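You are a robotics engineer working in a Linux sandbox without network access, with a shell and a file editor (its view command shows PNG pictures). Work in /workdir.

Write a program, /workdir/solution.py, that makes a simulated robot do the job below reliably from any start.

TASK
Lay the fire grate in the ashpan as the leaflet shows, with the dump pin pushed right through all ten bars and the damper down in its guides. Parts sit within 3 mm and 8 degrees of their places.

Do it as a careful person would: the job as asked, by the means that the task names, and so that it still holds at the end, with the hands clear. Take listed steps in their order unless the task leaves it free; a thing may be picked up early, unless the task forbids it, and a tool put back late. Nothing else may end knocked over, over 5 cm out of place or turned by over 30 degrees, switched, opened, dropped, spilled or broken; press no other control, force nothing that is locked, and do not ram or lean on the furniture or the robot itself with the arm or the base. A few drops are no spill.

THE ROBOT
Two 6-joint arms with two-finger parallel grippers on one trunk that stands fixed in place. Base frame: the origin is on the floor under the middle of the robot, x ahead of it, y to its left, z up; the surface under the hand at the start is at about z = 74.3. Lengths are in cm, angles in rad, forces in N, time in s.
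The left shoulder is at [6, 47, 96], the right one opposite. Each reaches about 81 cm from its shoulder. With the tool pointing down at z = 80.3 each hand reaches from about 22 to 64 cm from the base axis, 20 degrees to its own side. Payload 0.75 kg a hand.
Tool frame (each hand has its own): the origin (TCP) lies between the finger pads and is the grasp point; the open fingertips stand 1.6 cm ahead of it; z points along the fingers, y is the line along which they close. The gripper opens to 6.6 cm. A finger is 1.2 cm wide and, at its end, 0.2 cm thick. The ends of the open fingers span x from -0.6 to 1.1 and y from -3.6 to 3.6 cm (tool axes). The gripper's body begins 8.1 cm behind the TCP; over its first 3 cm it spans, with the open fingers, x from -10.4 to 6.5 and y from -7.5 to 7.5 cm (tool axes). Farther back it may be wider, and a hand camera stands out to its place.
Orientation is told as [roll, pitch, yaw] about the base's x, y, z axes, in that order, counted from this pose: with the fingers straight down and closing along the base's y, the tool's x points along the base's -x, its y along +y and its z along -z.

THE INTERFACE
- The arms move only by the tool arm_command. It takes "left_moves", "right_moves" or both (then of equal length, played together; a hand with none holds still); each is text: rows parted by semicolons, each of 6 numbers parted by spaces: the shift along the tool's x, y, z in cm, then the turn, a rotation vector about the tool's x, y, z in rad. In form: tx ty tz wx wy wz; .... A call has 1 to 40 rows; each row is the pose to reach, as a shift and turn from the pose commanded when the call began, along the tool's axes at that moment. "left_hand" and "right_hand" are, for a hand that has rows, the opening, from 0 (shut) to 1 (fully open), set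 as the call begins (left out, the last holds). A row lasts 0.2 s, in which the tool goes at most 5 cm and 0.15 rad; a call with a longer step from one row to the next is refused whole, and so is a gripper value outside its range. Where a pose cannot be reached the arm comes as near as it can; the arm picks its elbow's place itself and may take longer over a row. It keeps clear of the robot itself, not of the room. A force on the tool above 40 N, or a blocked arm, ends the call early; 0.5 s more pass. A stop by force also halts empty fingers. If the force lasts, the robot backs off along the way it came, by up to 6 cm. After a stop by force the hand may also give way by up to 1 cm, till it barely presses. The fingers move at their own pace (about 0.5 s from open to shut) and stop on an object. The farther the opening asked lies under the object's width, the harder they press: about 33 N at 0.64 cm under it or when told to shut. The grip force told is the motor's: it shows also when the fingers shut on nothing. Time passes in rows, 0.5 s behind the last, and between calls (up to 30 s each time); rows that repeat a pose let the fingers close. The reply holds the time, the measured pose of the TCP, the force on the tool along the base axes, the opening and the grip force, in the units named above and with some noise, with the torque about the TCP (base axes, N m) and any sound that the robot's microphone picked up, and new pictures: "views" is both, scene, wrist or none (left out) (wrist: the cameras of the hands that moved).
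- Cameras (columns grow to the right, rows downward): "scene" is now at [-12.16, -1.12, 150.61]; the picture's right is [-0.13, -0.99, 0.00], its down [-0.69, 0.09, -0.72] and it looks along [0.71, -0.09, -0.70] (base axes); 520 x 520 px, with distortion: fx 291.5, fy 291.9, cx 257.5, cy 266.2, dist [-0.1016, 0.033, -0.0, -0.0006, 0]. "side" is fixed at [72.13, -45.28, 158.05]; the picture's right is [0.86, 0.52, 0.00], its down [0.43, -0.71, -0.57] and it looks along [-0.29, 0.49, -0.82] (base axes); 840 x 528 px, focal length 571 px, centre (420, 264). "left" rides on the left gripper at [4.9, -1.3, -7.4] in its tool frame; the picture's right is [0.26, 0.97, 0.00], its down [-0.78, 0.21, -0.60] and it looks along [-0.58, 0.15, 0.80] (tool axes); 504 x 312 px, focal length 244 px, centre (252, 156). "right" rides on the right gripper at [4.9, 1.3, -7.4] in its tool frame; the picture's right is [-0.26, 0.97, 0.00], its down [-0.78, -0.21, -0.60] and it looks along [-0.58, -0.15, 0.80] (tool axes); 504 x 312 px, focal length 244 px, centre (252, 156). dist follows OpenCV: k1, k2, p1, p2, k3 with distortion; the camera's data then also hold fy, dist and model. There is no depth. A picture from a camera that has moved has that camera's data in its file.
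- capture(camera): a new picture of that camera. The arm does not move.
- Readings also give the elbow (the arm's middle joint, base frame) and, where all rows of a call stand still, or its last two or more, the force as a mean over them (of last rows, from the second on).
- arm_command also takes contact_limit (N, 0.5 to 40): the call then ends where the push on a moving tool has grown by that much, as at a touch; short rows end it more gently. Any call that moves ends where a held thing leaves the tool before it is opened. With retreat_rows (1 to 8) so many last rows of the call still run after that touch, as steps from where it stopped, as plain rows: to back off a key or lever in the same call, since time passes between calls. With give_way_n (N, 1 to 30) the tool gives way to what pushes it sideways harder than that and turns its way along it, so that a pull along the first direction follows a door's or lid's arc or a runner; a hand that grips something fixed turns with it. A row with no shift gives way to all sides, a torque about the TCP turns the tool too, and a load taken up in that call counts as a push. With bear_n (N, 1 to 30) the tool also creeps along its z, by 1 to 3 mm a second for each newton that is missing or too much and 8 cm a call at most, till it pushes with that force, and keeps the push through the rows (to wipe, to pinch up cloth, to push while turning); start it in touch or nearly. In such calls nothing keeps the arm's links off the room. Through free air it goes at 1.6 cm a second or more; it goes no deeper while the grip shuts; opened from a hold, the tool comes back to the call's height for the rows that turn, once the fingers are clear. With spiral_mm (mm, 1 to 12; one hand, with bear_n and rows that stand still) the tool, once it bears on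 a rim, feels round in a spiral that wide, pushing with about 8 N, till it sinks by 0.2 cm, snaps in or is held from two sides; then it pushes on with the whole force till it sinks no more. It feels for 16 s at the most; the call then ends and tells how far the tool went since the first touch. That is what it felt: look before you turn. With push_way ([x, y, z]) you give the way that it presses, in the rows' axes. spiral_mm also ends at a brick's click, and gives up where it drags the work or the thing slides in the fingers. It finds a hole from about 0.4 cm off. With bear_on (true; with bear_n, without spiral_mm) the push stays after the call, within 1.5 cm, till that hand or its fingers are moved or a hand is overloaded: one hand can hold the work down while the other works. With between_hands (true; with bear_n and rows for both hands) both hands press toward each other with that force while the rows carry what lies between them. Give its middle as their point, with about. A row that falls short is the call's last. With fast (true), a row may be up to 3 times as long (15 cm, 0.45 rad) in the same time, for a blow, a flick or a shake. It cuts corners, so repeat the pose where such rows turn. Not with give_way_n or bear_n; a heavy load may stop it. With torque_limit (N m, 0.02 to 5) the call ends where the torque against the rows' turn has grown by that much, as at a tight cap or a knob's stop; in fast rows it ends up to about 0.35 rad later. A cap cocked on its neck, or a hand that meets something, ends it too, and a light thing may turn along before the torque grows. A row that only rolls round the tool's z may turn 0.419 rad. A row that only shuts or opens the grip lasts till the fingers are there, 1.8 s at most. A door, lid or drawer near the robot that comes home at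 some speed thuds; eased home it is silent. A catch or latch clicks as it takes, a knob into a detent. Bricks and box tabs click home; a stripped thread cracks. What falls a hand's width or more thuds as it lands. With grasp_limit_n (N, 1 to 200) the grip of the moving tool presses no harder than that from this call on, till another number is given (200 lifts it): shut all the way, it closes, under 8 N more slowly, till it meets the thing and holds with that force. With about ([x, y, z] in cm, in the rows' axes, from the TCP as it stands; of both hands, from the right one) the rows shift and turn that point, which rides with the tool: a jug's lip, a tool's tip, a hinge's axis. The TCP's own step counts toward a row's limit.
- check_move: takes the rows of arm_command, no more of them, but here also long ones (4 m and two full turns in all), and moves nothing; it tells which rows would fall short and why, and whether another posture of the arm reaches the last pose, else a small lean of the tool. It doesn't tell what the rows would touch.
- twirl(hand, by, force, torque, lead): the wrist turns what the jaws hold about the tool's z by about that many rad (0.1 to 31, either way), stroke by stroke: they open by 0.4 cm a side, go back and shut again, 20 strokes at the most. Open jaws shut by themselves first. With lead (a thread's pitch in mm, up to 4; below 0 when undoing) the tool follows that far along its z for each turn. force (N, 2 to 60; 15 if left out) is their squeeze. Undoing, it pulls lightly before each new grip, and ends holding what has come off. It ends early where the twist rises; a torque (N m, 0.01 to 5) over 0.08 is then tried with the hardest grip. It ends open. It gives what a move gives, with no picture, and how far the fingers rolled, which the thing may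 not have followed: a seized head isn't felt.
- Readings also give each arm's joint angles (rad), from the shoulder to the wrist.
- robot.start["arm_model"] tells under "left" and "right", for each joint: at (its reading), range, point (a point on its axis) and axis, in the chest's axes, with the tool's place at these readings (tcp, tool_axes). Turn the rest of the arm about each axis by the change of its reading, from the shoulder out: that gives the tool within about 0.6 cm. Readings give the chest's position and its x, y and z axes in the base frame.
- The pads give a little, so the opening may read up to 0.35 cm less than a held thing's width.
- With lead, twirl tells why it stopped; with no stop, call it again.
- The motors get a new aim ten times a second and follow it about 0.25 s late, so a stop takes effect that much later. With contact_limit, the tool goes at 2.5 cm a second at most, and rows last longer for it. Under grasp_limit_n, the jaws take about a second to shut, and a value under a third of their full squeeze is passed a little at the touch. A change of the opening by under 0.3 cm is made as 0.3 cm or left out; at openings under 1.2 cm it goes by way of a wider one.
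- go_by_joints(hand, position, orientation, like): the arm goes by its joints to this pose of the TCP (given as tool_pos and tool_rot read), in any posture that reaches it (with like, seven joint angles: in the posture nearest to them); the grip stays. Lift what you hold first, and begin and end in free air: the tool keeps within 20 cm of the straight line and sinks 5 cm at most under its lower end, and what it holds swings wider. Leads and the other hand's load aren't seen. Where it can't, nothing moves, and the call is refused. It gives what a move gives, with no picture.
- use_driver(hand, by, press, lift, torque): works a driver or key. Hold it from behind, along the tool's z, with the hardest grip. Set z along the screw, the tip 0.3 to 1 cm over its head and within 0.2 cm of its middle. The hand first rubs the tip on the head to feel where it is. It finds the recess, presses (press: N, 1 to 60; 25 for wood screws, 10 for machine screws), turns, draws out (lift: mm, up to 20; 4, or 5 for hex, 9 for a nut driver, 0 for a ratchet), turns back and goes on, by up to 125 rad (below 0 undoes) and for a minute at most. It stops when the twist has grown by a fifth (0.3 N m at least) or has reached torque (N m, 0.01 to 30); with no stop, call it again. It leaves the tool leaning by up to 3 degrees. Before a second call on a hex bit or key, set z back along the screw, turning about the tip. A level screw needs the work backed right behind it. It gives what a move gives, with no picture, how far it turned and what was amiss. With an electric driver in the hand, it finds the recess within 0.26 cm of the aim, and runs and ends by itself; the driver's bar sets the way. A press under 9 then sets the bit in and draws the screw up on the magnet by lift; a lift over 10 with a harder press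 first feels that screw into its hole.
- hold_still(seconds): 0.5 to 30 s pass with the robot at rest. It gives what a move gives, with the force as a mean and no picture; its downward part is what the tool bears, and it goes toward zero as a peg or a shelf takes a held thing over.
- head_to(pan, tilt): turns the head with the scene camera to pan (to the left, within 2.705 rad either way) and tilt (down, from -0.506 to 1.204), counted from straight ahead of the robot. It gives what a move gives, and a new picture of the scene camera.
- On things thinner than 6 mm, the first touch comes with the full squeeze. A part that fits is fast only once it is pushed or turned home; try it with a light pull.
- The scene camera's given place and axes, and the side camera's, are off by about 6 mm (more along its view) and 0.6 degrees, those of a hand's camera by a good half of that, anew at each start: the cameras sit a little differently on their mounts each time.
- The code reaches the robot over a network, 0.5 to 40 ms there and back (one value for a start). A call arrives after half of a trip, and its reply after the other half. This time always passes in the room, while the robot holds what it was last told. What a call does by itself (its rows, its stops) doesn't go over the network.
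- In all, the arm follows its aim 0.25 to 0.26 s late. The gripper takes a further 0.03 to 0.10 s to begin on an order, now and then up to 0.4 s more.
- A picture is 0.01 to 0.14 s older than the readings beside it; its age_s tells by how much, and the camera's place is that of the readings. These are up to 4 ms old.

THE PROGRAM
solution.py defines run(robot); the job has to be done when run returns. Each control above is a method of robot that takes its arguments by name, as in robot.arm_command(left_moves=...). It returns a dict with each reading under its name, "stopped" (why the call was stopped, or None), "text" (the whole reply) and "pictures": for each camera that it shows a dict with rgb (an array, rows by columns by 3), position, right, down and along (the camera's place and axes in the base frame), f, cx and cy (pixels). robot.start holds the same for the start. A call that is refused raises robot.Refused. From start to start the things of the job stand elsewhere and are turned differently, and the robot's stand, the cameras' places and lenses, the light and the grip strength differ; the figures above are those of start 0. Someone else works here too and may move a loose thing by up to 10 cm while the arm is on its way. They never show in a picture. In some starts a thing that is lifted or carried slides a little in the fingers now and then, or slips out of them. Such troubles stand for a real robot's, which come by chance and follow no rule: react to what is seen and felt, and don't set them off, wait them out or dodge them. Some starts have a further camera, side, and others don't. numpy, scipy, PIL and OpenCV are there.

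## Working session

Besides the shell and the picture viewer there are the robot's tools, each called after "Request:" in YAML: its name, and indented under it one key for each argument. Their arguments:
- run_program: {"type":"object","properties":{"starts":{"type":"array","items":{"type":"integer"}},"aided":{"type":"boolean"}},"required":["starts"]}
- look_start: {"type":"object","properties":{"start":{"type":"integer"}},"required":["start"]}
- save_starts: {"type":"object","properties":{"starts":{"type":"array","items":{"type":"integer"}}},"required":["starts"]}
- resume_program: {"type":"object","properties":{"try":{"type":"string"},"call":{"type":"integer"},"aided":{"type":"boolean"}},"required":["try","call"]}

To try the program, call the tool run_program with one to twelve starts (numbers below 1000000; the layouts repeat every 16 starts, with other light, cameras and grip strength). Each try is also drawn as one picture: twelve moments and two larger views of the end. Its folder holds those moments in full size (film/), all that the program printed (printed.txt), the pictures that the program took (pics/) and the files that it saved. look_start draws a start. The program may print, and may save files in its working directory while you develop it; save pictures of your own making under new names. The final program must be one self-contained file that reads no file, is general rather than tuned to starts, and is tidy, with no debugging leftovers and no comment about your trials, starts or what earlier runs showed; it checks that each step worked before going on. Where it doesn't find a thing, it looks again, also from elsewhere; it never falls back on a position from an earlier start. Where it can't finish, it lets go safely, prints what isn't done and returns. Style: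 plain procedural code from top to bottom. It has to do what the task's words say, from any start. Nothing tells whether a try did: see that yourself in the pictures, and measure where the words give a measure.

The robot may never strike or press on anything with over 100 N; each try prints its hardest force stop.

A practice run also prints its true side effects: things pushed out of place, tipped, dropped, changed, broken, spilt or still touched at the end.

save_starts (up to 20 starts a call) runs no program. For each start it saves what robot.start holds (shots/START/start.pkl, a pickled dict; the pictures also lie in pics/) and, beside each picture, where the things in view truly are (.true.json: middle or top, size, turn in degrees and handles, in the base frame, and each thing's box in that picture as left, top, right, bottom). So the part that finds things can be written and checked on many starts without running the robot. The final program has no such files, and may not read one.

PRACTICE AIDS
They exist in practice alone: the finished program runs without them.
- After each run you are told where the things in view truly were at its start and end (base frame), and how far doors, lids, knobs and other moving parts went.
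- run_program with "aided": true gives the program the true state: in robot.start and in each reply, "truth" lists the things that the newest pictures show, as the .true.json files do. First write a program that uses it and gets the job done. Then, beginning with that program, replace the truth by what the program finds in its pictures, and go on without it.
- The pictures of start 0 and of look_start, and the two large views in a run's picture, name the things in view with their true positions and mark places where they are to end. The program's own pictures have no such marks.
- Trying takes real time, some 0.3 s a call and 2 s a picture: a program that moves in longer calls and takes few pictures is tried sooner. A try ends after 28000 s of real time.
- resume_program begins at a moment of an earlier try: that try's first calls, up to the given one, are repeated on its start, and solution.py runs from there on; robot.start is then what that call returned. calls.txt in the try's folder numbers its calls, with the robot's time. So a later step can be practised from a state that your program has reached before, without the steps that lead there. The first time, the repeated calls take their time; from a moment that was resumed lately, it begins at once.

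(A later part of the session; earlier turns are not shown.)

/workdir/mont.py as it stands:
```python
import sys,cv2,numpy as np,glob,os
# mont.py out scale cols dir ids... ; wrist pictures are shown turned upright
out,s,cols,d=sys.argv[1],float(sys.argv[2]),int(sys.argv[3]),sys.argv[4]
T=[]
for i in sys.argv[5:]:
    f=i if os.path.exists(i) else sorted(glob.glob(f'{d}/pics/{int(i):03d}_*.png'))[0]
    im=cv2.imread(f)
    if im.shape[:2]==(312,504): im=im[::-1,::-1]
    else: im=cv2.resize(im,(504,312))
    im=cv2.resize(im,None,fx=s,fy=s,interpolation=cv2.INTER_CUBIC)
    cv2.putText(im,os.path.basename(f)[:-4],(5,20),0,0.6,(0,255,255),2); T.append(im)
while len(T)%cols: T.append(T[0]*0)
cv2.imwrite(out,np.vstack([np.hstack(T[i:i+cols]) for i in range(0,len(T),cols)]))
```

Request:
run_program:
  starts: [136,137,138,139,140,141,142,143,144,145,146,147]

```text
start 136: the program ran to its end; ended at 720 s after 455 calls; force stops 0; side effects: none; picture: runs/058_start136/film.png
truly, at the start (base frame, cm): notched bearer middle [58.5, 8.5, 77.4], turned -90.0 degrees; notched bearer middle [58.5, -18.5, 77.4], turned -90.0 degrees; fire bar middle [46.0, 7.8, 76.7], turned -90.0 degrees; fire bar middle [46.0, 10.7, 76.7], turned -90.0 degrees; fire bar middle [46.0, 13.6, 76.7], turned -90.0 degrees; fire bar middle [46.0, 16.5, 76.7], turned -90.0 degrees; fire bar middle [46.0, 19.4, 76.7], turned -90.0 degrees; fire bar middle [46.0, -17.8, 76.7], turned -90.0 degrees; fire bar middle [46.0, -20.7, 76.7], turned -90.0 degrees; fire bar middle [46.0, -23.6, 76.7], turned -90.0 degrees; fire bar middle [46.0, -26.5, 76.7], turned -90.0 degrees; fire bar middle [52.8, -31.2, 76.7], turned -82.0 degrees; damper middle [33.4, -20.0, 77.7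], turned -90.0 degrees; dump pin middle [33.4, 8.5, 77.2], turned 0.0 degrees; grease cup middle [32.5, 26.5, 75.8], turned -90.0 degrees; safety valve middle [40.5, 26.5, 76.9], turned -90.0 degrees
truly, at the end (base frame, cm): notched bearer middle [42.0, -5.0, 79.6], turned -90.0 degrees; notched bearer middle [50.0, -5.0, 79.6], turned -90.0 degrees; fire bar middle [46.0, -4.2, 81.3], turned -90.0 degrees; fire bar middle [46.0, -2.5, 81.3], turned -90.0 degrees; fire bar middle [46.0, -0.8, 81.3], turned -89.0 degrees; fire bar middle [45.9, 0.9, 81.3], turned -90.0 degrees; fire bar middle [45.9, 2.5, 81.3], turned -90.0 degrees; fire bar middle [46.1, -5.8, 81.3], turned -90.0 degrees; fire bar middle [46.0, -7.5, 81.3], turned -90.0 degrees; fire bar middle [46.0, -9.1, 81.3], turned -90.0 degrees; fire bar middle [46.0, -10.8, 81.3], turned -90.0 degrees; fire bar middle [46.0, -12.5, 81.3], turned -90.0 degrees; damper middle [38.0, -4.9, 78.2], turned -90.0 degrees; dump pin middle [46.0, -4.9, 81.2], turned -180.0 degrees; engine lamp middle [32.3, 40.0, 77.3], turned -90.0 degrees; grease cup middle [32.5, 33.5, 75.8], turned -90.0 degrees
The grate is laid, the pin pushed through and the damper down.

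start 137: the program ran to its end; ended at 827 s after 506 calls; force stops 2, the hardest at 40 N; side effects: none; picture: runs/058_start137/film.png
truly, at the start (base frame, cm): notched bearer middle [58.5, 13.5, 77.4], turned -90.0 degrees; notched bearer middle [58.5, -13.5, 77.4], turned -90.0 degrees; fire bar middle [46.0, 12.8, 76.7], turned -90.0 degrees; fire bar middle [46.0, 15.7, 76.7], turned -90.0 degrees; fire bar middle [46.0, 18.6, 76.7], turned -90.0 degrees; fire bar middle [46.0, 21.5, 76.7], turned -90.0 degrees; fire bar middle [46.0, 24.4, 76.7], turned -90.0 degrees; fire bar middle [46.0, -12.8, 76.7], turned -90.0 degrees; fire bar middle [46.0, -15.7, 76.7], turned -90.0 degrees; fire bar middle [46.0, -18.6, 76.7], turned -90.0 degrees; fire bar middle [46.0, -21.5, 76.7], turned -90.0 degrees; fire bar middle [46.0, -24.4, 76.7], turned -90.0 degrees; damper middle [29.1, -11.4, 75.4], turned -125.0 degrees; dump pin middle [33.4, 13.5, 77.2], turned 0.0 degrees; safety valve middle [40.5, 31.5, 76.9], turned -90.0 degrees; engine lamp middle [40.3, 38.5, 77.3], turned -90.0 degrees
truly, at the end (base frame, cm): notched bearer middle [42.1, -0.1, 79.6], turned -90.0 degrees; notched bearer middle [50.1, 0.0, 79.6], turned -90.0 degrees; fire bar middle [46.0, 0.8, 81.3], turned -89.0 degrees; fire bar middle [46.0, 2.4, 81.3], turned -89.0 degrees; fire bar middle [46.0, 4.1, 81.3], turned -89.0 degrees; fire bar middle [46.0, 5.8, 81.3], turned -89.0 degrees; fire bar middle [46.1, 7.5, 81.3], turned -90.0 degrees; fire bar middle [46.1, -0.8, 81.3], turned -89.0 degrees; fire bar middle [46.1, -2.5, 81.3], turned -89.0 degrees; fire bar middle [46.1, -4.2, 81.3], turned -90.0 degrees; fire bar middle [46.1, -5.8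, 81.3], turned -89.0 degrees; fire bar middle [46.1, -7.5, 81.3], turned -89.0 degrees; damper middle [38.1, 0.0, 78.2], turned -90.0 degrees; dump pin middle [46.1, 0.1, 81.2], turned 1.0 degrees; engine lamp middle [32.3, 45.0, 77.3], turned -90.0 degrees; grease cup middle [32.5, 38.5, 75.8], turned -90.0 degrees
The grate is laid, the pin pushed through and the damper down.

start 138: the program ran to its end; ended at 660 s after 447 calls; force stops 0; side effects: none; picture: runs/058_start138/film.png
truly, at the start (base frame, cm): notched bearer middle [58.5, 8.5, 77.4], turned -90.0 degrees; notched bearer middle [58.5, -18.5, 77.4], turned -90.0 degrees; fire bar middle [46.0, 7.8, 76.7], turned -90.0 degrees; fire bar middle [46.0, 10.7, 76.7], turned -90.0 degrees; fire bar middle [46.0, 13.6, 76.7], turned -90.0 degrees; fire bar middle [46.0, 16.5, 76.7], turned -90.0 degrees; fire bar middle [46.0, 19.4, 76.7], turned -90.0 degrees; fire bar middle [46.0, -17.8, 76.7], turned -90.0 degrees; fire bar middle [46.0, -20.7, 76.7], turned -90.0 degrees; fire bar middle [46.0, -23.6, 76.7], turned -90.0 degrees; fire bar middle [46.0, -26.5, 76.7], turned -90.0 degrees; fire bar middle [46.0, -29.4, 76.7], turned -90.0 degrees; damper middle [33.4, -20.0, 77.7], turned -90.0 degrees; dump pin middle [33.4, 8.5, 77.2], turned 0.0 degrees; ashpan middle [45.6, -5.0, 79.0], turned -90.0 degrees; grease cup middle [32.5, 26.5, 75.8], turned -90.0 degrees
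truly, at the end (base frame, cm): notched bearer middle [42.0, -4.9, 79.6], turned -90.0 degrees; notched bearer middle [50.1, -4.9, 79.6], turned -90.0 degrees; fire bar middle [46.1, -4.1, 81.3], turned -90.0 degrees; fire bar middle [46.2, -2.5, 81.3], turned -90.0 degrees; fire bar middle [46.0, -0.8, 81.3], turned -90.0 degrees; fire bar middle [46.0, 0.9, 81.3], turned -90.0 degrees; fire bar middle [46.0, 2.5, 81.3], turned -90.0 degrees; fire bar middle [46.2, -5.7, 81.3], turned -90.0 degrees; fire bar middle [46.0, -7.4, 81.3], turned -90.0 degrees; fire bar middle [46.0, -9.1, 81.3], turned -90.0 degrees; fire bar middle [46.0, -10.8, 81.3], turned -90.0 degrees; fire bar middle [46.0, -12.4, 81.3], turned -90.0 degrees; damper middle [38.1, -4.9, 78.2], turned -90.0 degrees; dump pin middle [46.1, -4.8, 81.2], turned 0.0 degrees; engine lamp middle [32.3, 40.0, 77.3], turned -90.0 degrees; grease cup middle [32.5, 33.5, 75.8], turned -90.0 degrees
The grate is laid, the pin pushed through and the damper down.

start 139: the program ran to its end; ended at 756 s after 465 calls; force stops 0; side effects: none; picture: runs/058_start139/film.png
truly, at the start (base frame, cm): notched bearer middle [63.5, 8.5, 77.4], turned -90.0 degrees; notched bearer middle [63.5, -18.5, 77.4], turned -90.0 degrees; fire bar middle [51.0, 7.8, 76.7], turned -90.0 degrees; fire bar middle [51.0, 10.7, 76.7], turned -90.0 degrees; fire bar middle [51.0, 13.6, 76.7], turned -90.0 degrees; fire bar middle [51.0, 16.5, 76.7], turned -90.0 degrees; fire bar middle [51.0, 19.4, 76.7], turned -90.0 degrees; fire bar middle [51.0, -17.8, 76.7], turned -90.0 degrees; fire bar middle [51.0, -20.7, 76.7], turned -90.0 degrees; fire bar middle [51.0, -23.6, 76.7], turned -90.0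 degrees; fire bar middle [51.0, -26.5, 76.7], turned -90.0 degrees; fire bar middle [51.0, -29.4, 76.7], turned -90.0 degrees; damper middle [34.8, -12.5, 75.4], turned -79.0 degrees; dump pin middle [38.4, 8.5, 77.2], turned 0.0 degrees; grease cup middle [37.5, 26.5, 75.8], turned -90.0 degrees; safety valve middle [45.5, 26.5, 76.9], turned -90.0 degrees
truly, at the end (base frame, cm): notched bearer middle [47.0, -5.0, 79.6], turned -90.0 degrees; notched bearer middle [55.0, -5.0, 79.6], turned -90.0 degrees; fire bar middle [51.0, -4.2, 81.3], turned -90.0 degrees; fire bar middle [51.1, -2.5, 81.3], turned -90.0 degrees; fire bar middle [51.1, -0.8, 81.3], turned -90.0 degrees; fire bar middle [50.9, 0.8, 81.3], turned -90.0 degrees; fire bar middle [50.9, 2.5, 81.3], turned -90.0 degrees; fire bar middle [51.0, -5.8, 81.3], turned -90.0 degrees; fire bar middle [51.1, -7.4, 81.3], turned -90.0 degrees; fire bar middle [51.0, -9.1, 81.3], turned -90.0 degrees; fire bar middle [51.0, -10.8, 81.3], turned -90.0 degrees; fire bar middle [51.0, -12.5, 81.3], turned -90.0 degrees; damper middle [43.0, -5.1, 78.2], turned -90.0 degrees; dump pin middle [51.0, -4.9, 81.2], turned 1.0 degrees; engine lamp middle [37.3, 40.0, 77.3], turned -90.0 degrees; grease cup middle [37.5, 33.5, 75.8], turned -90.0 degrees
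The grate is laid, the pin pushed through and the damper down.

start 140: the program ran to its end; ended at 803 s after 497 calls; force stops 0; side effects: none; picture: runs/058_start140/film.png
truly, at the start (base frame, cm): notched bearer middle [58.5, 18.5, 77.4], turned -90.0 degrees; notched bearer middle [58.5, -8.5, 77.4], turned -90.0 degrees; fire bar middle [46.0, 17.8, 76.7], turned -90.0 degrees; fire bar middle [46.0, 20.7, 76.7], turned -90.0 degrees; fire bar middle [46.0, 23.6, 76.7], turned -90.0 degrees; fire bar middle [46.0, 26.5, 76.7], turned -90.0 degrees; fire bar middle [46.0, 29.4, 76.7], turned -90.0 degrees; fire bar middle [46.0, -7.8, 76.7], turned -90.0 degrees; fire bar middle [46.0, -10.7, 76.7], turned -90.0 degrees; fire bar middle [46.0, -13.6, 76.7], turned -90.0 degrees; fire bar middle [46.0, -16.5, 76.7], turned -90.0 degrees; fire bar middle [46.0, -19.4, 76.7], turned -90.0 degrees; damper middle [33.5, -3.4, 76.3], turned 99.0 degrees; dump pin middle [33.4, 18.5, 77.2], turned 0.0 degrees; ashpan middle [45.6, 5.0, 79.0], turned -90.0 degrees; grate kit board middle [46.0, 5.0, 75.9], turned -90.0 degrees
truly, at the end (base frame, cm): notched bearer middle [50.0, 5.0, 79.6], turned -90.0 degrees; notched bearer middle [42.1, 5.0, 79.6], turned -90.0 degrees; fire bar middle [45.9, 5.9, 81.3], turned -90.0 degrees; fire bar middle [45.9, 7.5, 81.3], turned -90.0 degrees; fire bar middle [45.9, 9.2, 81.3], turned -90.0 degrees; fire bar middle [45.9, 10.9, 81.3], turned -90.0 degrees; fire bar middle [46.0, 12.5, 81.3], turned -90.0 degrees; fire bar middle [46.0, 4.2, 81.3], turned -90.0 degrees; fire bar middle [46.1, 2.5, 81.3], turned -90.0 degrees; fire bar middle [46.1, 0.9, 81.3], turned -90.0 degrees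; fire bar middle [46.0, -0.8, 81.3], turned -90.0 degrees; fire bar middle [46.0, -2.5, 81.3], turned -90.0 degrees; damper middle [38.0, 5.1, 78.2], turned -90.0 degrees; dump pin middle [46.1, 5.1, 81.2], turned 0.0 degrees; grease cup middle [32.5, 36.5, 75.8], turned -90.0 degrees; grease cup middle [32.5, 43.5, 75.8], turned -90.0 degrees
The grate is laid, the pin pushed through and the damper down.

start 141: the program ran to its end; ended at 671 s after 446 calls; force stops 0; side effects: none; picture: runs/058_start141/film.png
truly, at the start (base frame, cm): notched bearer middle [58.5, 13.5, 77.4], turned -90.0 degrees; notched bearer middle [58.5, -13.5, 77.4], turned -90.0 degrees; fire bar middle [46.0, 12.8, 76.7], turned -90.0 degrees; fire bar middle [46.0, 15.7, 76.7], turned -90.0 degrees; fire bar middle [46.0, 18.6, 76.7], turned -90.0 degrees; fire bar middle [46.0, 21.5, 76.7], turned -90.0 degrees; fire bar middle [46.0, 24.4, 76.7], turned -90.0 degrees; fire bar middle [46.0, -12.8, 76.7], turned -90.0 degrees; fire bar middle [46.0, -15.7, 76.7], turned -90.0 degrees; fire bar middle [46.0, -18.6, 76.7], turned -90.0 degrees; fire bar middle [46.0, -21.5, 76.7], turned -90.0 degrees; fire bar middle [46.0, -24.4, 76.7], turned -90.0 degrees; damper middle [33.4, -15.0, 77.7], turned -90.0 degrees; dump pin middle [33.4, 13.5, 77.2], turned 0.0 degrees; ashpan middle [45.6, 0.0, 79.0], turned -90.0 degrees; grate kit board middle [46.0, 0.0, 75.9], turned -90.0 degrees
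truly, at the end (base frame, cm): notched bearer middle [50.1, -0.1, 79.6], turned -90.0 degrees; notched bearer middle [42.1, 0.0, 79.6], turned -90.0 degrees; fire bar middle [46.0, 0.8, 81.3], turned -90.0 degrees; fire bar middle [46.1, 2.4, 81.3], turned -90.0 degrees; fire bar middle [46.0, 4.1, 81.3], turned -90.0 degrees; fire bar middle [46.1, 5.7, 81.3], turned -90.0 degrees; fire bar middle [46.1, 7.5, 81.3], turned -90.0 degrees; fire bar middle [46.1, -0.9, 81.3], turned -90.0 degrees; fire bar middle [46.0, -2.5, 81.3], turned -90.0 degrees; fire bar middle [46.0, -4.2, 81.3], turned -90.0 degrees; fire bar middle [46.0, -5.9, 81.3], turned -90.0 degrees; fire bar middle [46.1, -7.5, 81.3], turned -90.0 degrees; damper middle [38.1, 0.0, 78.2], turned -90.0 degrees; dump pin middle [46.1, 0.1, 81.2], turned 0.0 degrees; engine lamp middle [32.3, 45.0, 77.3], turned -90.0 degrees; grease cup middle [32.5, 38.5, 75.8], turned -90.0 degrees
The grate is laid, the pin pushed through and the damper down.

start 142: the program ran to its end; ended at 751 s after 476 calls; force stops 1, the hardest at 40 N; side effects: none; picture: runs/058_start142/film.png
truly, at the start (base frame, cm): notched bearer middle [58.5, 13.5, 77.4], turned -90.0 degrees; notched bearer middle [58.5, -13.5, 77.4], turned -90.0 degrees; fire bar middle [46.0, 12.8, 76.7], turned -90.0 degrees; fire bar middle [46.0, 15.7, 76.7], turned -90.0 degrees; fire bar middle [46.0, 18.6, 76.7], turned -90.0 degrees; fire bar middle [46.0, 21.5, 76.7], turned -90.0 degrees; fire bar middle [46.0, 24.4, 76.7], turned -90.0 degrees; fire bar middle [43.2, -11.2, 76.7], turned 92.0 degrees; fire bar middle [46.0, -15.7, 76.7], turned -90.0 degrees; fire bar middle [46.0, -18.6, 76.7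], turned -90.0 degrees; fire bar middle [46.0, -21.5, 76.7], turned -90.0 degrees; fire bar middle [46.0, -24.4, 76.7], turned -90.0 degrees; damper middle [33.4, -15.0, 77.7], turned -90.0 degrees; dump pin middle [33.4, 13.5, 77.2], turned 0.0 degrees; ashpan middle [45.6, 0.0, 79.0], turned -90.0 degrees; grate kit board middle [46.0, 0.0, 75.9], turned -90.0 degrees
truly, at the end (base frame, cm): notched bearer middle [42.0, 0.0, 79.6], turned -90.0 degrees; notched bearer middle [50.0, 0.1, 79.6], turned -90.0 degrees; fire bar middle [45.9, 0.9, 81.3], turned -90.0 degrees; fire bar middle [45.9, 2.6, 81.3], turned -90.0 degrees; fire bar middle [46.1, 4.2, 81.3], turned -90.0 degrees; fire bar middle [46.1, 5.9, 81.3], turned -90.0 degrees; fire bar middle [46.1, 7.5, 81.3], turned -90.0 degrees; fire bar middle [46.1, -0.8, 81.3], turned 90.0 degrees; fire bar middle [46.1, -2.4, 81.3], turned -90.0 degrees; fire bar middle [46.0, -4.1, 81.3], turned -90.0 degrees; fire bar middle [46.0, -5.7, 81.3], turned -90.0 degrees; fire bar middle [46.0, -7.4, 81.3], turned -90.0 degrees; damper middle [38.0, 0.1, 78.2], turned -90.0 degrees; dump pin middle [46.0, 0.1, 81.2], turned 1.0 degrees; engine lamp middle [32.3, 45.0, 77.3], turned -90.0 degrees; grease cup middle [32.5, 38.5, 75.8], turned -90.0 degrees
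The grate is laid, the pin pushed through and the damper down.

start 143: the program ran to its end; ended at 713 s after 468 calls; force stops 0; side effects: none; picture: runs/058_start143/film.png
truly, at the start (base frame, cm): notched bearer middle [58.5, 18.5, 77.4], turned -90.0 degrees; notched bearer middle [58.5, -8.5, 77.4], turned -90.0 degrees; fire bar middle [46.0, 17.8, 76.7], turned -90.0 degrees; fire bar middle [46.0, 20.7, 76.7], turned -90.0 degrees; fire bar middle [46.0, 23.6, 76.7], turned -90.0 degrees; fire bar middle [46.0, 26.5, 76.7], turned -90.0 degrees; fire bar middle [46.0, 29.4, 76.7], turned -90.0 degrees; fire bar middle [46.0, -7.8, 76.7], turned -90.0 degrees; fire bar middle [46.0, -10.7, 76.7], turned -90.0 degrees; fire bar middle [46.0, -13.6, 76.7], turned -90.0 degrees; fire bar middle [46.0, -16.5, 76.7], turned -90.0 degrees; fire bar middle [46.0, -19.4, 76.7], turned -90.0 degrees; damper middle [33.6, -2.7, 77.7], turned -92.0 degrees; dump pin middle [33.4, 18.5, 77.2], turned 0.0 degrees; ashpan middle [45.6, 5.0, 79.0], turned -90.0 degrees; grate kit board middle [46.0, 5.0, 75.9], turned -90.0 degrees
truly, at the end (base frame, cm): notched bearer middle [50.0, 5.0, 79.6], turned -90.0 degrees; notched bearer middle [42.0, 5.0, 79.6], turned -90.0 degrees; fire bar middle [46.1, 5.9, 81.3], turned -90.0 degrees; fire bar middle [46.1, 7.5, 81.3], turned -90.0 degrees; fire bar middle [46.1, 9.2, 81.3], turned -90.0 degrees; fire bar middle [46.0, 10.9, 81.3], turned -90.0 degrees; fire bar middle [46.0, 12.5, 81.3], turned -90.0 degrees; fire bar middle [46.0, 4.2, 81.3], turned -90.0 degrees; fire bar middle [46.1, 2.5, 81.3], turned -90.0 degrees; fire bar middle [46.1, 0.9, 81.3], turned -90.0 degrees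; fire bar middle [46.0, -0.7, 81.3], turned -90.0 degrees; fire bar middle [46.1, -2.4, 81.3], turned -90.0 degrees; damper middle [38.0, 5.1, 78.2], turned -90.0 degrees; dump pin middle [46.1, 5.1, 81.2], turned 0.0 degrees; grease cup middle [32.5, 36.5, 75.8], turned -90.0 degrees; grease cup middle [32.5, 43.5, 75.8], turned -90.0 degrees
The grate is laid, the pin pushed through and the damper down.

start 144: the program ran to its end; ended at 744 s after 485 calls; force stops 0; side effects: none; picture: runs/058_start144/film.png
truly, at the start (base frame, cm): notched bearer middle [58.5, 13.5, 77.4], turned -90.0 degrees; notched bearer middle [58.5, -13.5, 77.4], turned -90.0 degrees; fire bar middle [46.0, 12.8, 76.7], turned -90.0 degrees; fire bar middle [46.0, 15.7, 76.7], turned -90.0 degrees; fire bar middle [46.0, 18.6, 76.7], turned -90.0 degrees; fire bar middle [46.0, 21.5, 76.7], turned -90.0 degrees; fire bar middle [46.0, 24.4, 76.7], turned -90.0 degrees; fire bar middle [46.0, -12.8, 76.7], turned -90.0 degrees; fire bar middle [46.0, -15.7, 76.7], turned -90.0 degrees; fire bar middle [46.0, -18.6, 76.7], turned -90.0 degrees; fire bar middle [46.0, -21.5, 76.7], turned -90.0 degrees; fire bar middle [46.0, -24.4, 76.7], turned -90.0 degrees; damper middle [32.9, -10.9, 77.4], turned 52.0 degrees; dump pin middle [33.4, 13.5, 77.2], turned 0.0 degrees; ashpan middle [45.6, 0.0, 79.0], turned -90.0 degrees; grate kit board middle [46.0, 0.0, 75.9], turned -90.0 degrees
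truly, at the end (base frame, cm): notched bearer middle [50.0, -0.1, 79.6], turned -90.0 degrees; notched bearer middle [42.0, 0.0, 79.6], turned -90.0 degrees; fire bar middle [46.0, 0.8, 81.3], turned -90.0 degrees; fire bar middle [45.9, 2.5, 81.3], turned -91.0 degrees; fire bar middle [45.9, 4.1, 81.3], turned -91.0 degrees; fire bar middle [45.9, 5.8, 81.3], turned -91.0 degrees; fire bar middle [46.0, 7.4, 81.3], turned -90.0 degrees; fire bar middle [46.0, -0.9, 81.3], turned -91.0 degrees; fire bar middle [46.0, -2.5, 81.3], turned -90.0 degrees; fire bar middle [46.0, -4.2, 81.3], turned -90.0 degrees; fire bar middle [46.0, -5.8, 81.3], turned -91.0 degrees; fire bar middle [46.0, -7.5, 81.3], turned -90.0 degrees; damper middle [38.0, 0.0, 78.2], turned -90.0 degrees; dump pin middle [46.0, 0.1, 81.2], turned 0.0 degrees; engine lamp middle [32.3, 45.0, 77.3], turned -90.0 degrees; grease cup middle [32.5, 38.5, 75.8], turned -90.0 degrees
The grate is laid, the pin pushed through and the damper down.

start 145: the program ran to its end; ended at 769 s after 475 calls; force stops 0; side effects: none; picture: runs/058_start145/film.png
truly, at the start (base frame, cm): notched bearer middle [58.5, 13.5, 77.4], turned -90.0 degrees; notched bearer middle [58.5, -13.5, 77.4], turned -90.0 degrees; fire bar middle [46.0, 12.8, 76.7], turned -90.0 degrees; fire bar middle [46.0, 15.7, 76.7], turned -90.0 degrees; fire bar middle [46.0, 18.6, 76.7], turned -90.0 degrees; fire bar middle [46.0, 21.5, 76.7], turned -90.0 degrees; fire bar middle [46.0, 24.4, 76.7], turned -90.0 degrees; fire bar middle [46.0, -12.8, 76.7], turned -90.0 degrees; fire bar middle [46.0, -15.7, 76.7], turned -90.0 degrees; fire bar middle [46.0, -18.6, 76.7], turned -90.0 degrees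; fire bar middle [46.0, -21.5, 76.7], turned -90.0 degrees; fire bar middle [46.0, -24.4, 76.7], turned -90.0 degrees; damper middle [30.8, -11.3, 76.0], turned 93.0 degrees; dump pin middle [33.4, 13.5, 77.2], turned 0.0 degrees; safety valve middle [40.5, 31.5, 76.9], turned -90.0 degrees; grease cup middle [32.5, 31.5, 75.8], turned -90.0 degrees
truly, at the end (base frame, cm): notched bearer middle [50.2, 0.0, 79.6], turned -91.0 degrees; notched bearer middle [42.1, 0.1, 79.6], turned -91.0 degrees; fire bar middle [46.2, 0.8, 81.3], turned -91.0 degrees; fire bar middle [46.2, 2.5, 81.3], turned -91.0 degrees; fire bar middle [46.3, 4.2, 81.3], turned -91.0 degrees; fire bar middle [46.3, 5.9, 81.3], turned -91.0 degrees; fire bar middle [46.3, 7.5, 81.3], turned -91.0 degrees; fire bar middle [46.1, -0.8, 81.3], turned -91.0 degrees; fire bar middle [46.1, -2.4, 81.3], turned -91.0 degrees; fire bar middle [46.1, -4.1, 81.3], turned -91.0 degrees; fire bar middle [46.1, -5.8, 81.3], turned -91.0 degrees; fire bar middle [46.1, -7.5, 81.3], turned -91.0 degrees; damper middle [38.1, 0.1, 78.2], turned -91.0 degrees; dump pin middle [46.2, 0.1, 81.2], turned -1.0 degrees; engine lamp middle [32.3, 45.0, 77.3], turned -90.0 degrees; grease cup middle [32.5, 38.5, 75.8], turned -90.0 degrees
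The grate is laid, the pin pushed through and the damper down.

start 146: the program ran to its end; ended at 911 s after 561 calls; force stops 0; side effects: none; picture: runs/058_start146/film.png
truly, at the start (base frame, cm): notched bearer middle [58.5, 8.5, 77.4], turned -90.0 degrees; notched bearer middle [58.5, -18.5, 77.4], turned -90.0 degrees; fire bar middle [46.0, 7.8, 76.7], turned -90.0 degrees; fire bar middle [46.0, 10.7, 76.7], turned -90.0 degrees; fire bar middle [46.0, 13.6, 76.7], turned -90.0 degrees; fire bar middle [46.0, 16.5, 76.7], turned -90.0 degrees; fire bar middle [46.0, 19.4, 76.7], turned -90.0 degrees; fire bar middle [46.0, -17.8, 76.7], turned -90.0 degrees; fire bar middle [46.0, -20.7, 76.7], turned -90.0 degrees; fire bar middle [46.0, -23.6, 76.7], turned -90.0 degrees; fire bar middle [46.0, -26.5, 76.7], turned -90.0 degrees; fire bar middle [46.0, -29.4, 76.7], turned -90.0 degrees; damper middle [27.9, -19.4, 75.7], turned -40.0 degrees; dump pin middle [33.4, 8.5, 77.2], turned 0.0 degrees; grease cup middle [32.5, 26.5, 75.8], turned -90.0 degrees; safety valve middle [40.5, 26.5, 76.9], turned -90.0 degrees
truly, at the end (base frame, cm): notched bearer middle [42.0, -5.0, 79.6], turned -90.0 degrees; notched bearer middle [50.0, -4.9, 79.6], turned -90.0 degrees; fire bar middle [45.9, -2.5, 81.3], turned -89.0 degrees; fire bar middle [46.0, -4.1, 81.3], turned -89.0 degrees; fire bar middle [45.9, -0.8, 81.3], turned -89.0 degrees; fire bar middle [45.9, 0.9, 81.3], turned -89.0 degrees; fire bar middle [45.9, 2.5, 81.3], turned -90.0 degrees; fire bar middle [46.0, -5.8, 81.3], turned -89.0 degrees; fire bar middle [46.0, -7.5, 81.3], turned -90.0 degrees; fire bar middle [46.0, -9.1, 81.3], turned -89.0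 degrees; fire bar middle [46.1, -10.8, 81.3], turned -90.0 degrees; fire bar middle [46.1, -12.4, 81.3], turned -90.0 degrees; damper middle [38.0, -4.9, 78.2], turned -90.0 degrees; dump pin middle [46.0, -4.9, 81.2], turned 1.0 degrees; engine lamp middle [32.3, 40.0, 77.3], turned -90.0 degrees; grease cup middle [32.5, 33.5, 75.8], turned -90.0 degrees
The grate is laid, the pin pushed through and the damper down.

start 147: the program ran to its end; ended at 986 s after 552 calls; force stops 1, the hardest at 55 N; side effects: none; picture: runs/058_start147/film.png
truly, at the start (base frame, cm): notched bearer middle [63.5, 8.5, 77.4], turned -90.0 degrees; notched bearer middle [63.5, -18.5, 77.4], turned -90.0 degrees; fire bar middle [51.0, 7.8, 76.7], turned -90.0 degrees; fire bar middle [51.0, 10.7, 76.7], turned -90.0 degrees; fire bar middle [51.0, 13.6, 76.7], turned -90.0 degrees; fire bar middle [51.0, 16.5, 76.7], turned -90.0 degrees; fire bar middle [48.4, 23.3, 74.6], turned 90.0 degrees; fire bar middle [51.0, -17.8, 76.7], turned -90.0 degrees; fire bar middle [51.0, -20.7, 76.7], turned -90.0 degrees; fire bar middle [51.0, -23.6, 76.7], turned -90.0 degrees; fire bar middle [51.0, -26.5, 76.7], turned -90.0 degrees; fire bar middle [51.0, -29.4, 76.7], turned -90.0 degrees; damper middle [38.0, -15.4, 77.4], turned 59.0 degrees; dump pin middle [38.4, 8.5, 77.2], turned 0.0 degrees; grease cup middle [37.5, 26.5, 75.8], turned -90.0 degrees; ashpan middle [50.6, -5.0, 79.0], turned -90.0 degrees
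truly, at the end (base frame, cm): notched bearer middle [47.1, -5.0, 79.6], turned -90.0 degrees; notched bearer middle [55.0, -5.0, 79.6], turned -90.0 degrees; fire bar middle [51.0, -4.2, 81.3], turned -90.0 degrees; fire bar middle [51.0, -2.5, 81.3], turned -89.0 degrees; fire bar middle [51.0, -0.8, 81.3], turned -90.0 degrees; fire bar middle [51.0, 0.8, 81.3], turned -90.0 degrees; fire bar middle [51.0, 2.5, 81.3], turned 90.0 degrees; fire bar middle [51.0, -5.8, 81.3], turned -90.0 degrees; fire bar middle [51.0, -7.5, 81.3], turned -90.0 degrees; fire bar middle [51.1, -9.2, 81.3], turned -90.0 degrees; fire bar middle [51.1, -10.8, 81.3], turned -90.0 degrees; fire bar middle [51.0, -12.5, 81.3], turned -90.0 degrees; damper middle [43.0, -5.0, 78.2], turned -90.0 degrees; dump pin middle [51.1, -4.9, 81.2], turned -180.0 degrees; engine lamp middle [37.3, 40.0, 77.3], turned -90.0 degrees; grease cup middle [37.5, 33.5, 75.8], turned -90.0 degrees
The grate is laid, the pin pushed through and the damper down.
```

View /workdir/runs/058_start147/film.png

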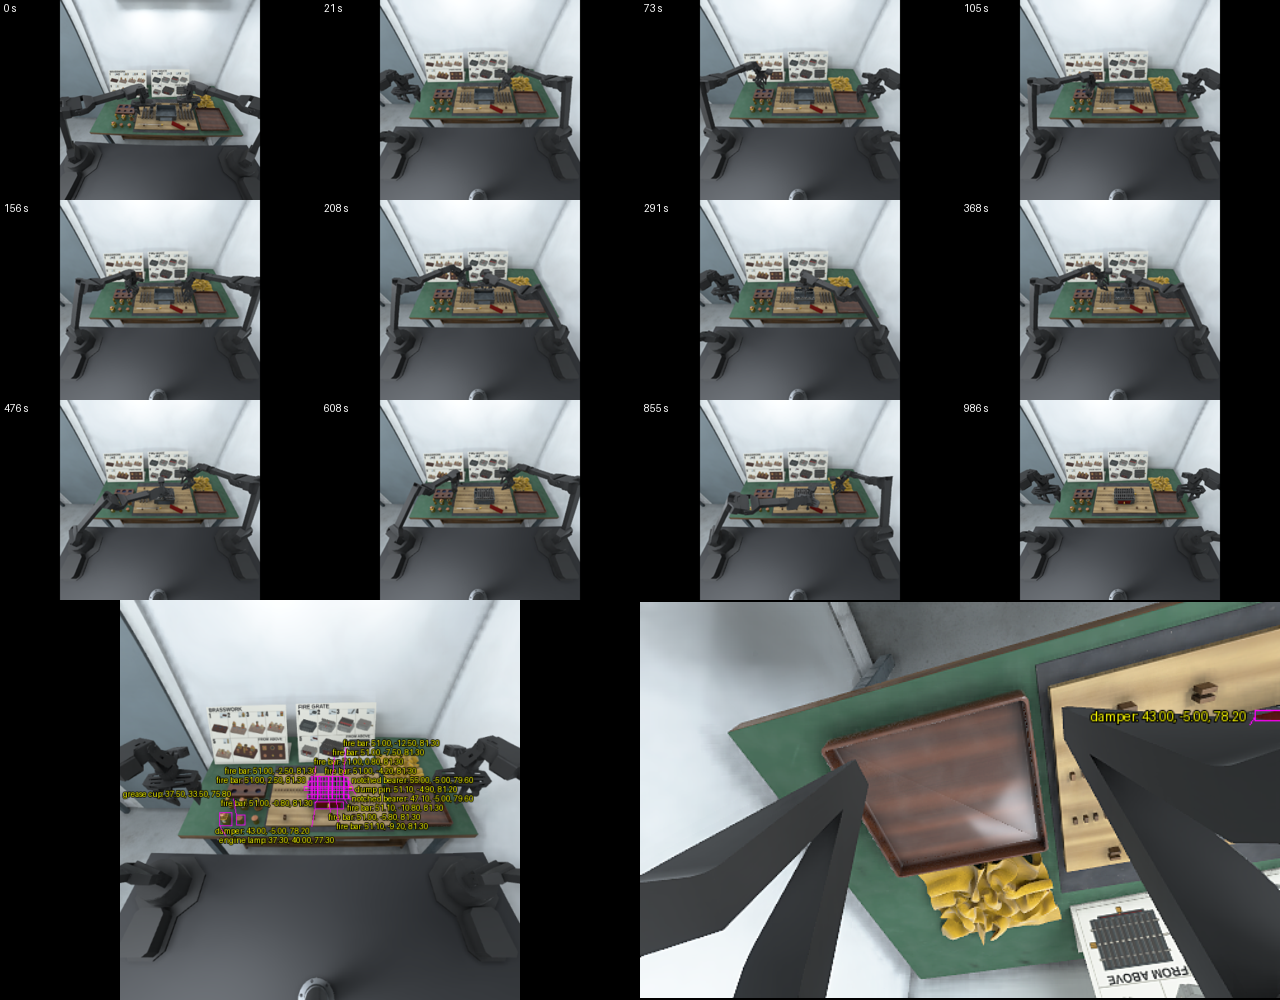

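```bash
cd /workdir && md5sum solution.py runs/058_start147/solution.py && grep "go_by_joints" runs/058_start147/calls.txt | tr '\n' ';'; echo; wc -l runs/058_start147/calls.txt; awk '{print $1,$2,$4}' runs/058_start147/calls.txt | grep -c capture; ls runs/058_start147/pics | grep png | tail -40 | tr '\n' ' '
```

```text
544a91624431077594907759b93834a6  solution.py
544a91624431077594907759b93834a6  runs/058_start147/solution.py
2 2.3 s go_by_joints;3 3.0 s go_by_joints;429 795.1 s go_by_joints;432 803.2 s go_by_joints;
552 runs/058_start147/calls.txt
225
514_left.png 515_right.png 517_left.png 518_right.png 520_left.png 521_right.png 523_left.png 524_right.png 526_left.png 527_right.png 529_left.png 530_right.png 532_left.png 533_right.png 535_left.png 536_right.png 538_left.png 539_right.png 545_right.png 546_left.png 547_right.png 549_right.png 551_right.png 557_right.png 565_left.png 566_right.png 569_left.png 570_right.png 573_left.png 574_right.png 577_left.png 578_right.png 581_left.png 582_right.png 586_left.png 587_right.png 589_right.png 591_right.png 593_left.png 596_left.png 
```

```bash
cd /workdir && sed -n 415,440p runs/058_start147/calls.txt | tr '\n' ';'; echo; python - <<'E'
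import glob,os
L=[l.split() for l in open('/workdir/runs/058_start147/calls.txt')]
caps=[l for l in L if l[3]=='capture']
P=sorted(glob.glob('/workdir/runs/058_start147/pics/*.png'))
P=[p for p in P if ('left' in p or 'right' in p) and not os.path.basename(p).startswith('000')]
print(len(caps),len(P))
sel=[(c[0],c[1],p) for c,p in zip(caps[::-1],P[::-1])][::-1]
sel=[s for s in sel if 408<=int(s[0])<=445]
for s in sel: print(s[0],s[1],os.path.basename(s[2]))
os.system('cd /workdir && python mont.py tmp/m.png 0.8 3 runs/058_start147 '+' '.join(s[2] for s in sel[-12:]))
E
```

```text
415 771.7 s capture;416 774.2 s arm_command;417 775.4 s arm_command;418 775.4 s capture;419 775.5 s capture;420 778.1 s arm_command;421 778.2 s capture;422 778.2 s capture;423 781.5 s arm_command;424 783.5 s arm_command;425 783.5 s capture;426 783.5 s capture;427 790.1 s arm_command;428 794.4 s arm_command;429 795.1 s go_by_joints;430 800.2 s arm_command;431 802.5 s arm_command;432 803.2 s go_by_joints;433 809.3 s arm_command;434 810.5 s arm_command;435 810.5 s capture;436 812.7 s arm_command;437 813.9 s arm_command;438 815.0 s arm_command;439 815.1 s capture;440 817.4 s arm_command;
225 225
408 748.0 450_right.png
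414 771.6 457_left.png
415 771.7 458_right.png
418 775.4 461_left.png
419 775.5 462_right.png
421 778.2 464_left.png
422 778.2 465_right.png
425 783.5 468_left.png
426 783.5 469_right.png
435 810.5 479_right.png
439 815.1 483_right.png
443 821.3 487_right.png
```

View /workdir/tmp/m.png

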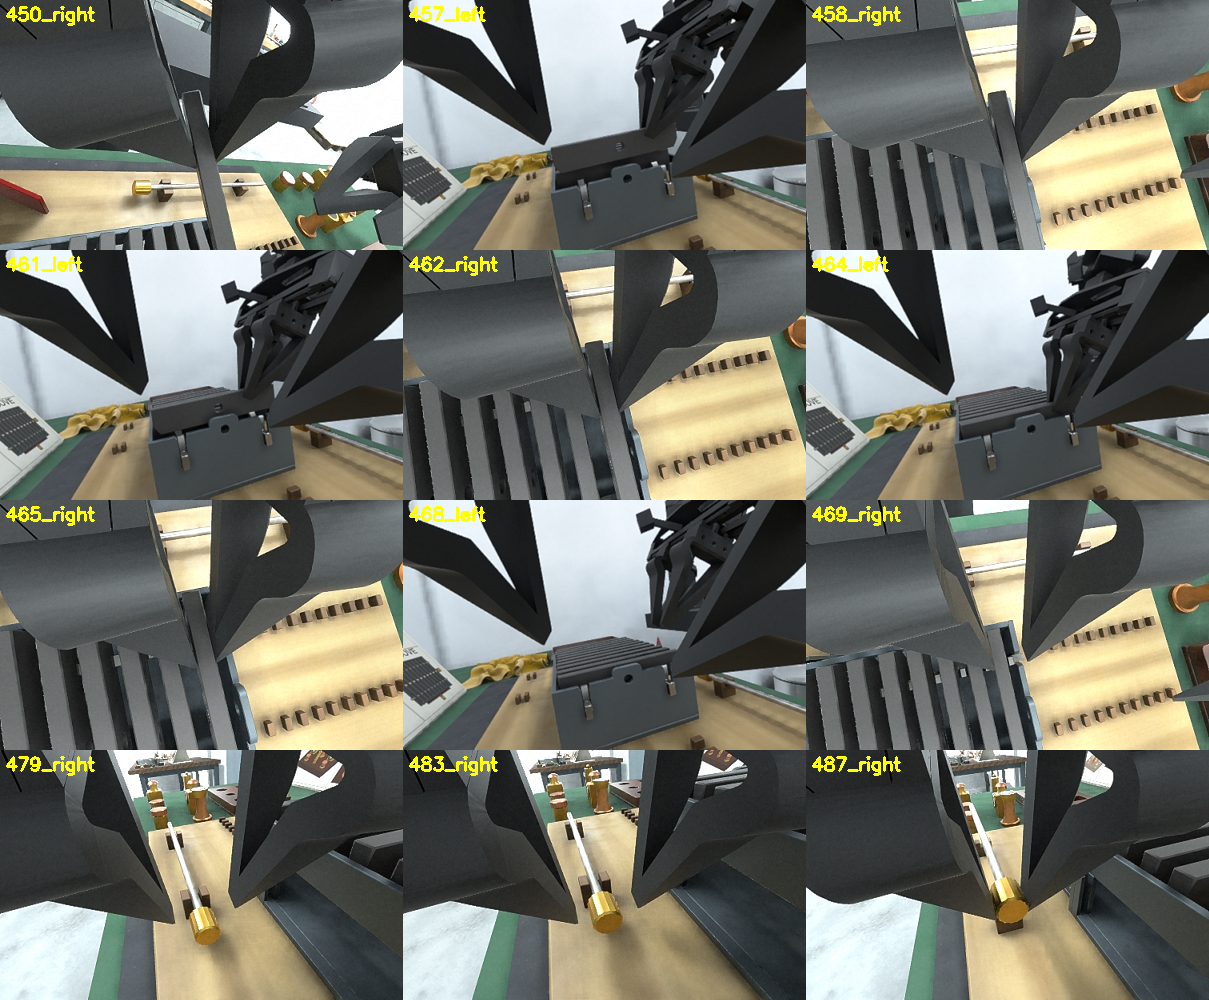

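```bash
cd /workdir && cat > solution.py <<'E'
def run(robot):
    print(robot.start["text"][:1500])
    for camera in ("scene", "left", "right"):
        robot.capture(camera=camera)
E
```

```text
(no output)
```

Request:
resume_program:
  try: "058_start147"
  call: 427

```text
start 147: the program ran to its end; ended at 790 s after 3 calls; force stops 1, the hardest at 55 N; side effects: none; picture: runs/059_start147/film.png
truly, at the start (base frame, cm): notched bearer middle [63.5, 8.5, 77.4], turned -90.0 degrees; notched bearer middle [63.5, -18.5, 77.4], turned -90.0 degrees; fire bar middle [51.0, 7.8, 76.7], turned -90.0 degrees; fire bar middle [51.0, 10.7, 76.7], turned -90.0 degrees; fire bar middle [51.0, 13.6, 76.7], turned -90.0 degrees; fire bar middle [51.0, 16.5, 76.7], turned -90.0 degrees; fire bar middle [48.4, 23.3, 74.6], turned 90.0 degrees; fire bar middle [51.0, -17.8, 76.7], turned -90.0 degrees; fire bar middle [51.0, -20.7, 76.7], turned -90.0 degrees; fire bar middle [51.0, -23.6, 76.7], turned -90.0 degrees; fire bar middle [51.0, -26.5, 76.7], turned -90.0 degrees; fire bar middle [51.0, -29.4, 76.7], turned -90.0 degrees; damper middle [38.0, -15.4, 77.4], turned 59.0 degrees; dump pin middle [38.4, 8.5, 77.2], turned 0.0 degrees; grease cup middle [37.5, 26.5, 75.8], turned -90.0 degrees; ashpan middle [50.6, -5.0, 79.0], turned -90.0 degrees
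truly, at the end (base frame, cm): notched bearer middle [47.1, -5.1, 79.6], turned -90.0 degrees; notched bearer middle [55.0, -5.0, 79.6], turned -90.0 degrees; fire bar middle [50.9, -4.2, 81.3], turned -90.0 degrees; fire bar middle [51.0, -2.6, 81.3], turned -89.0 degrees; fire bar middle [50.9, -0.9, 81.3], turned -90.0 degrees; fire bar middle [51.0, 0.8, 81.3], turned -90.0 degrees; fire bar middle [50.9, 2.4, 81.3], turned 90.0 degrees; fire bar middle [50.9, -5.9, 81.3], turned -90.0 degrees; fire bar middle [50.9, -7.5, 81.3], turned -90.0 degrees; fire bar middle [51.2, -9.2, 81.3], turned -90.0 degrees; fire bar middle [51.1, -10.8, 81.3], turned -90.0 degrees; fire bar middle [51.0, -12.5, 81.3], turned -90.0 degrees; damper middle [38.0, -15.4, 77.4], turned 59.0 degrees; dump pin middle [38.4, 8.5, 77.2], turned 0.0 degrees; ashpan middle [50.6, -5.0, 79.0], turned -90.0 degrees; safety valve middle [45.3, 27.2, 76.9], turned -99.0 degrees
t: 790.1
left_tool_pos: [53.92, 11.57, 86.58]
left_tool_rot: [0.517, -0.726, -2.407]
left_wrist_force: [-3.7, 1.1, 2.3]
left_mean force: [-4.34, 2.01, 2.11]
left_ft_torque: [0.05, 0.04, -0.08]
left_opening: 6.59
left_finger_force: 0.1
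left_joint angles: [0.387, 0.843, 0.0, 1.136, 0.955, 1.117, -2.246]
left_elbow: [30.4, 36.99, 111.5]
right_tool_pos: [43.51, -21.82, 99.83]
right_tool_rot: [-0.265, 0.096, 1.59]
right_wrist_force: [13.4, 11.7, 1.0]
right_mean force: [13.18, 11.75, 1.14]
right_ft_torque: [0.1, -0.3, 0.12]
right_opening: 1.6
right_finger_force: 0.1
right_joint angles: [0.696, 0.222, 0.0, 1.515, -0.251, 1.264, -0.848]
right_elbow: [15.48, -38.99, 124.0]
right joints allow a turn about the tool's z of: [3.84, -2.094]
chest position: [-0.02, -0.0, 96.02]
chest axes: [[1.0, 0.0, 0.0], [0.0, 1.0, 0.0], [0.0, 0.0, 1.0]]
head pan, tilt: [0.0, 0.899]
stops so far: 1, the hardest at 55 N
```

```bash
cd /workdir && cp tmp/final_056.py solution.py && python - <<'E'
import glob,os
L=[l.split() for l in open('/workdir/runs/058_start147/calls.txt')]
caps=[l for l in L if l[3]=='capture']
P=sorted(glob.glob('/workdir/runs/058_start147/pics/*.png'))
P=[p for p in P if ('left' in p or 'right' in p) and not os.path.basename(p).startswith('000')]
sel=[(c[0],c[1],p) for c,p in zip(caps,P)]
sel=[s for s in sel if 590<=float(s[1])<=750]
print(' '.join('%s@%s:%s'%(s[0],s[1],os.path.basename(s[2])[:-4]) for s in sel))
print(' '.join('%s@%s%s'%(l[0],l[1],l[3][0]) for l in L if 590<=float(l[1])<=772))
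left=[s for s in sel if 'left' in s[2]]
os.system('cd /workdir && python mont.py tmp/m.png 0.62 4 runs/058_start147 '+' '.join(s[2] for s in left[:20]))
E
```

```text
347@591.1:385_right 348@591.2:386_left 350@608.1:389_left 352@610.6:391_left 354@612.5:393_left 361@631.8:400_left 364@638.5:403_left 366@642.6:406_left 368@646.6:408_left 370@658.5:410_left 372@662.5:412_left 374@664.0:414_left 376@687.5:417_left 379@690.6:420_left 390@706.0:431_left 394@726.0:436_left 397@734.7:439_right 399@737.1:441_right 402@740.2:444_right 407@748.0:449_left 408@748.0:450_right
346@591.1a 347@591.1c 348@591.2c 349@608.0a 350@608.1c 351@610.6a 352@610.6c 353@612.5a 354@612.5c 355@613.9a 356@617.3a 357@621.0a 358@624.6a 359@628.1a 360@631.8a 361@631.8c 362@637.1a 363@638.5a 364@638.5c 365@642.6a 366@642.6c 367@646.6a 368@646.6c 369@658.5a 370@658.5c 371@662.5a 372@662.5c 373@664.0a 374@664.0c 375@687.5a 376@687.5c 377@689.5a 378@690.6a 379@690.6c 380@692.3a 381@693.5a 382@694.7a 383@695.8a 384@697.0a 385@698.1a 386@699.3a 387@700.1a 388@701.6a 389@706.0a 390@706.0c 391@717.3a 392@722.4a 393@726.0a 394@726.0c 395@731.4a 396@734.7a 397@734.7c 398@737.1a 399@737.1c 400@739.0a 401@740.2a 402@740.2c 403@741.9a 404@743.5a 405@745.0a 406@748.0a 407@748.0c 408@748.0c 409@755.9a 410@759.5a 411@764.0a 412@769.3a 413@771.6a 414@771.6c 415@771.7c
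```

View /workdir/tmp/m.png

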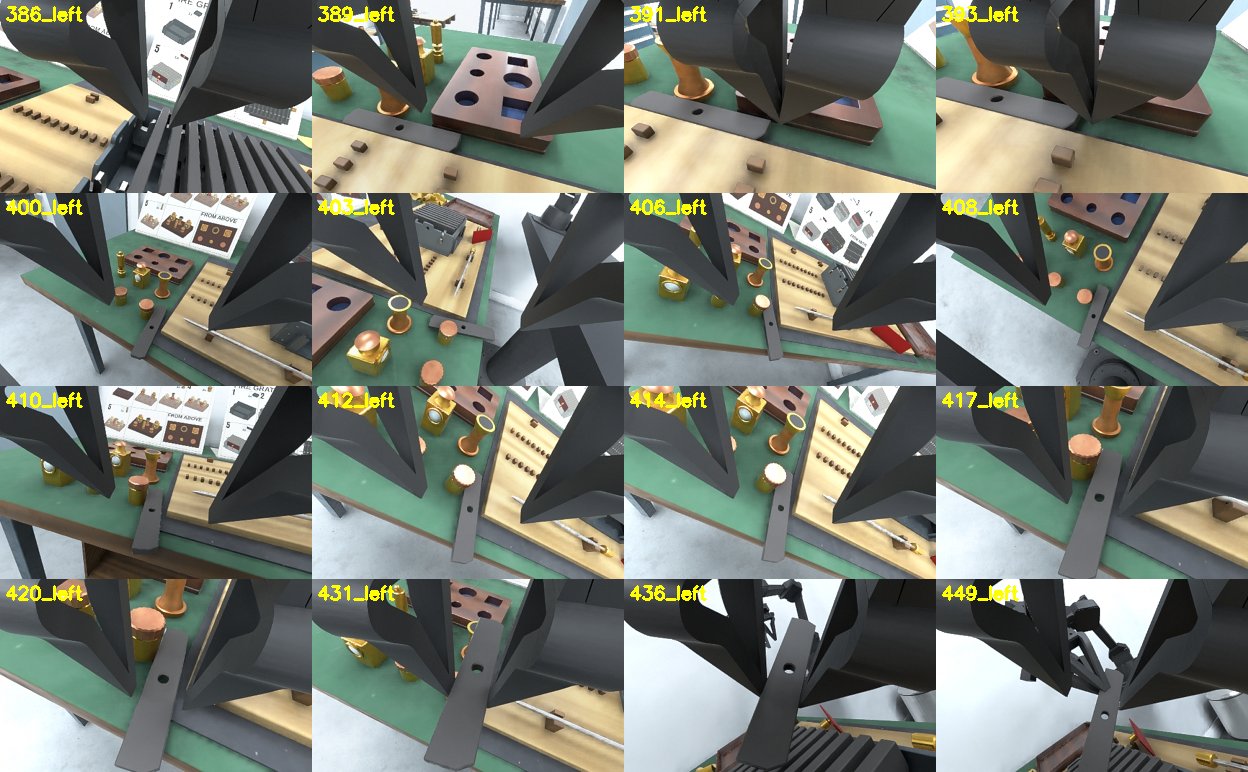

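```bash
cd /workdir && md5sum solution.py runs/056_start124/solution.py runs/058_start147/solution.py && python -c "import ast;ast.parse(open('solution.py').read());print('parses')" && tail -22 solution.py
```

```text
544a91624431077594907759b93834a6  solution.py
544a91624431077594907759b93834a6  runs/056_start124/solution.py
544a91624431077594907759b93834a6  runs/058_start147/solution.py
parses
        if load and not set_down(job, load):
            drop = gap([(load.shape, place_of(job, load))], obstacles(job), 20)
            steer(job, load, raised(place_of(job, load), -drop))
            let_go(job, load, place_of(job, load), None)
    for arm in job.arms:
        free_arm(job, arm)
        park(job, arm)
    missing = [kind for kind, _ in open_seats(job)]
    if missing:
        print("Not done, still to be put in:",
              ", ".join(f"{kind} x {missing.count(kind)}" for kind in SEATS if kind in missing))
    else:
        print("The grate is laid, the pin pushed through and the damper down.")


def run(robot):
    job = new_job(robot)
    if not set_up(job):
        print("Not done: the kit's board could not be made out, so nothing was laid.")
        return
    assemble(job)
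    wind_up(job)
```

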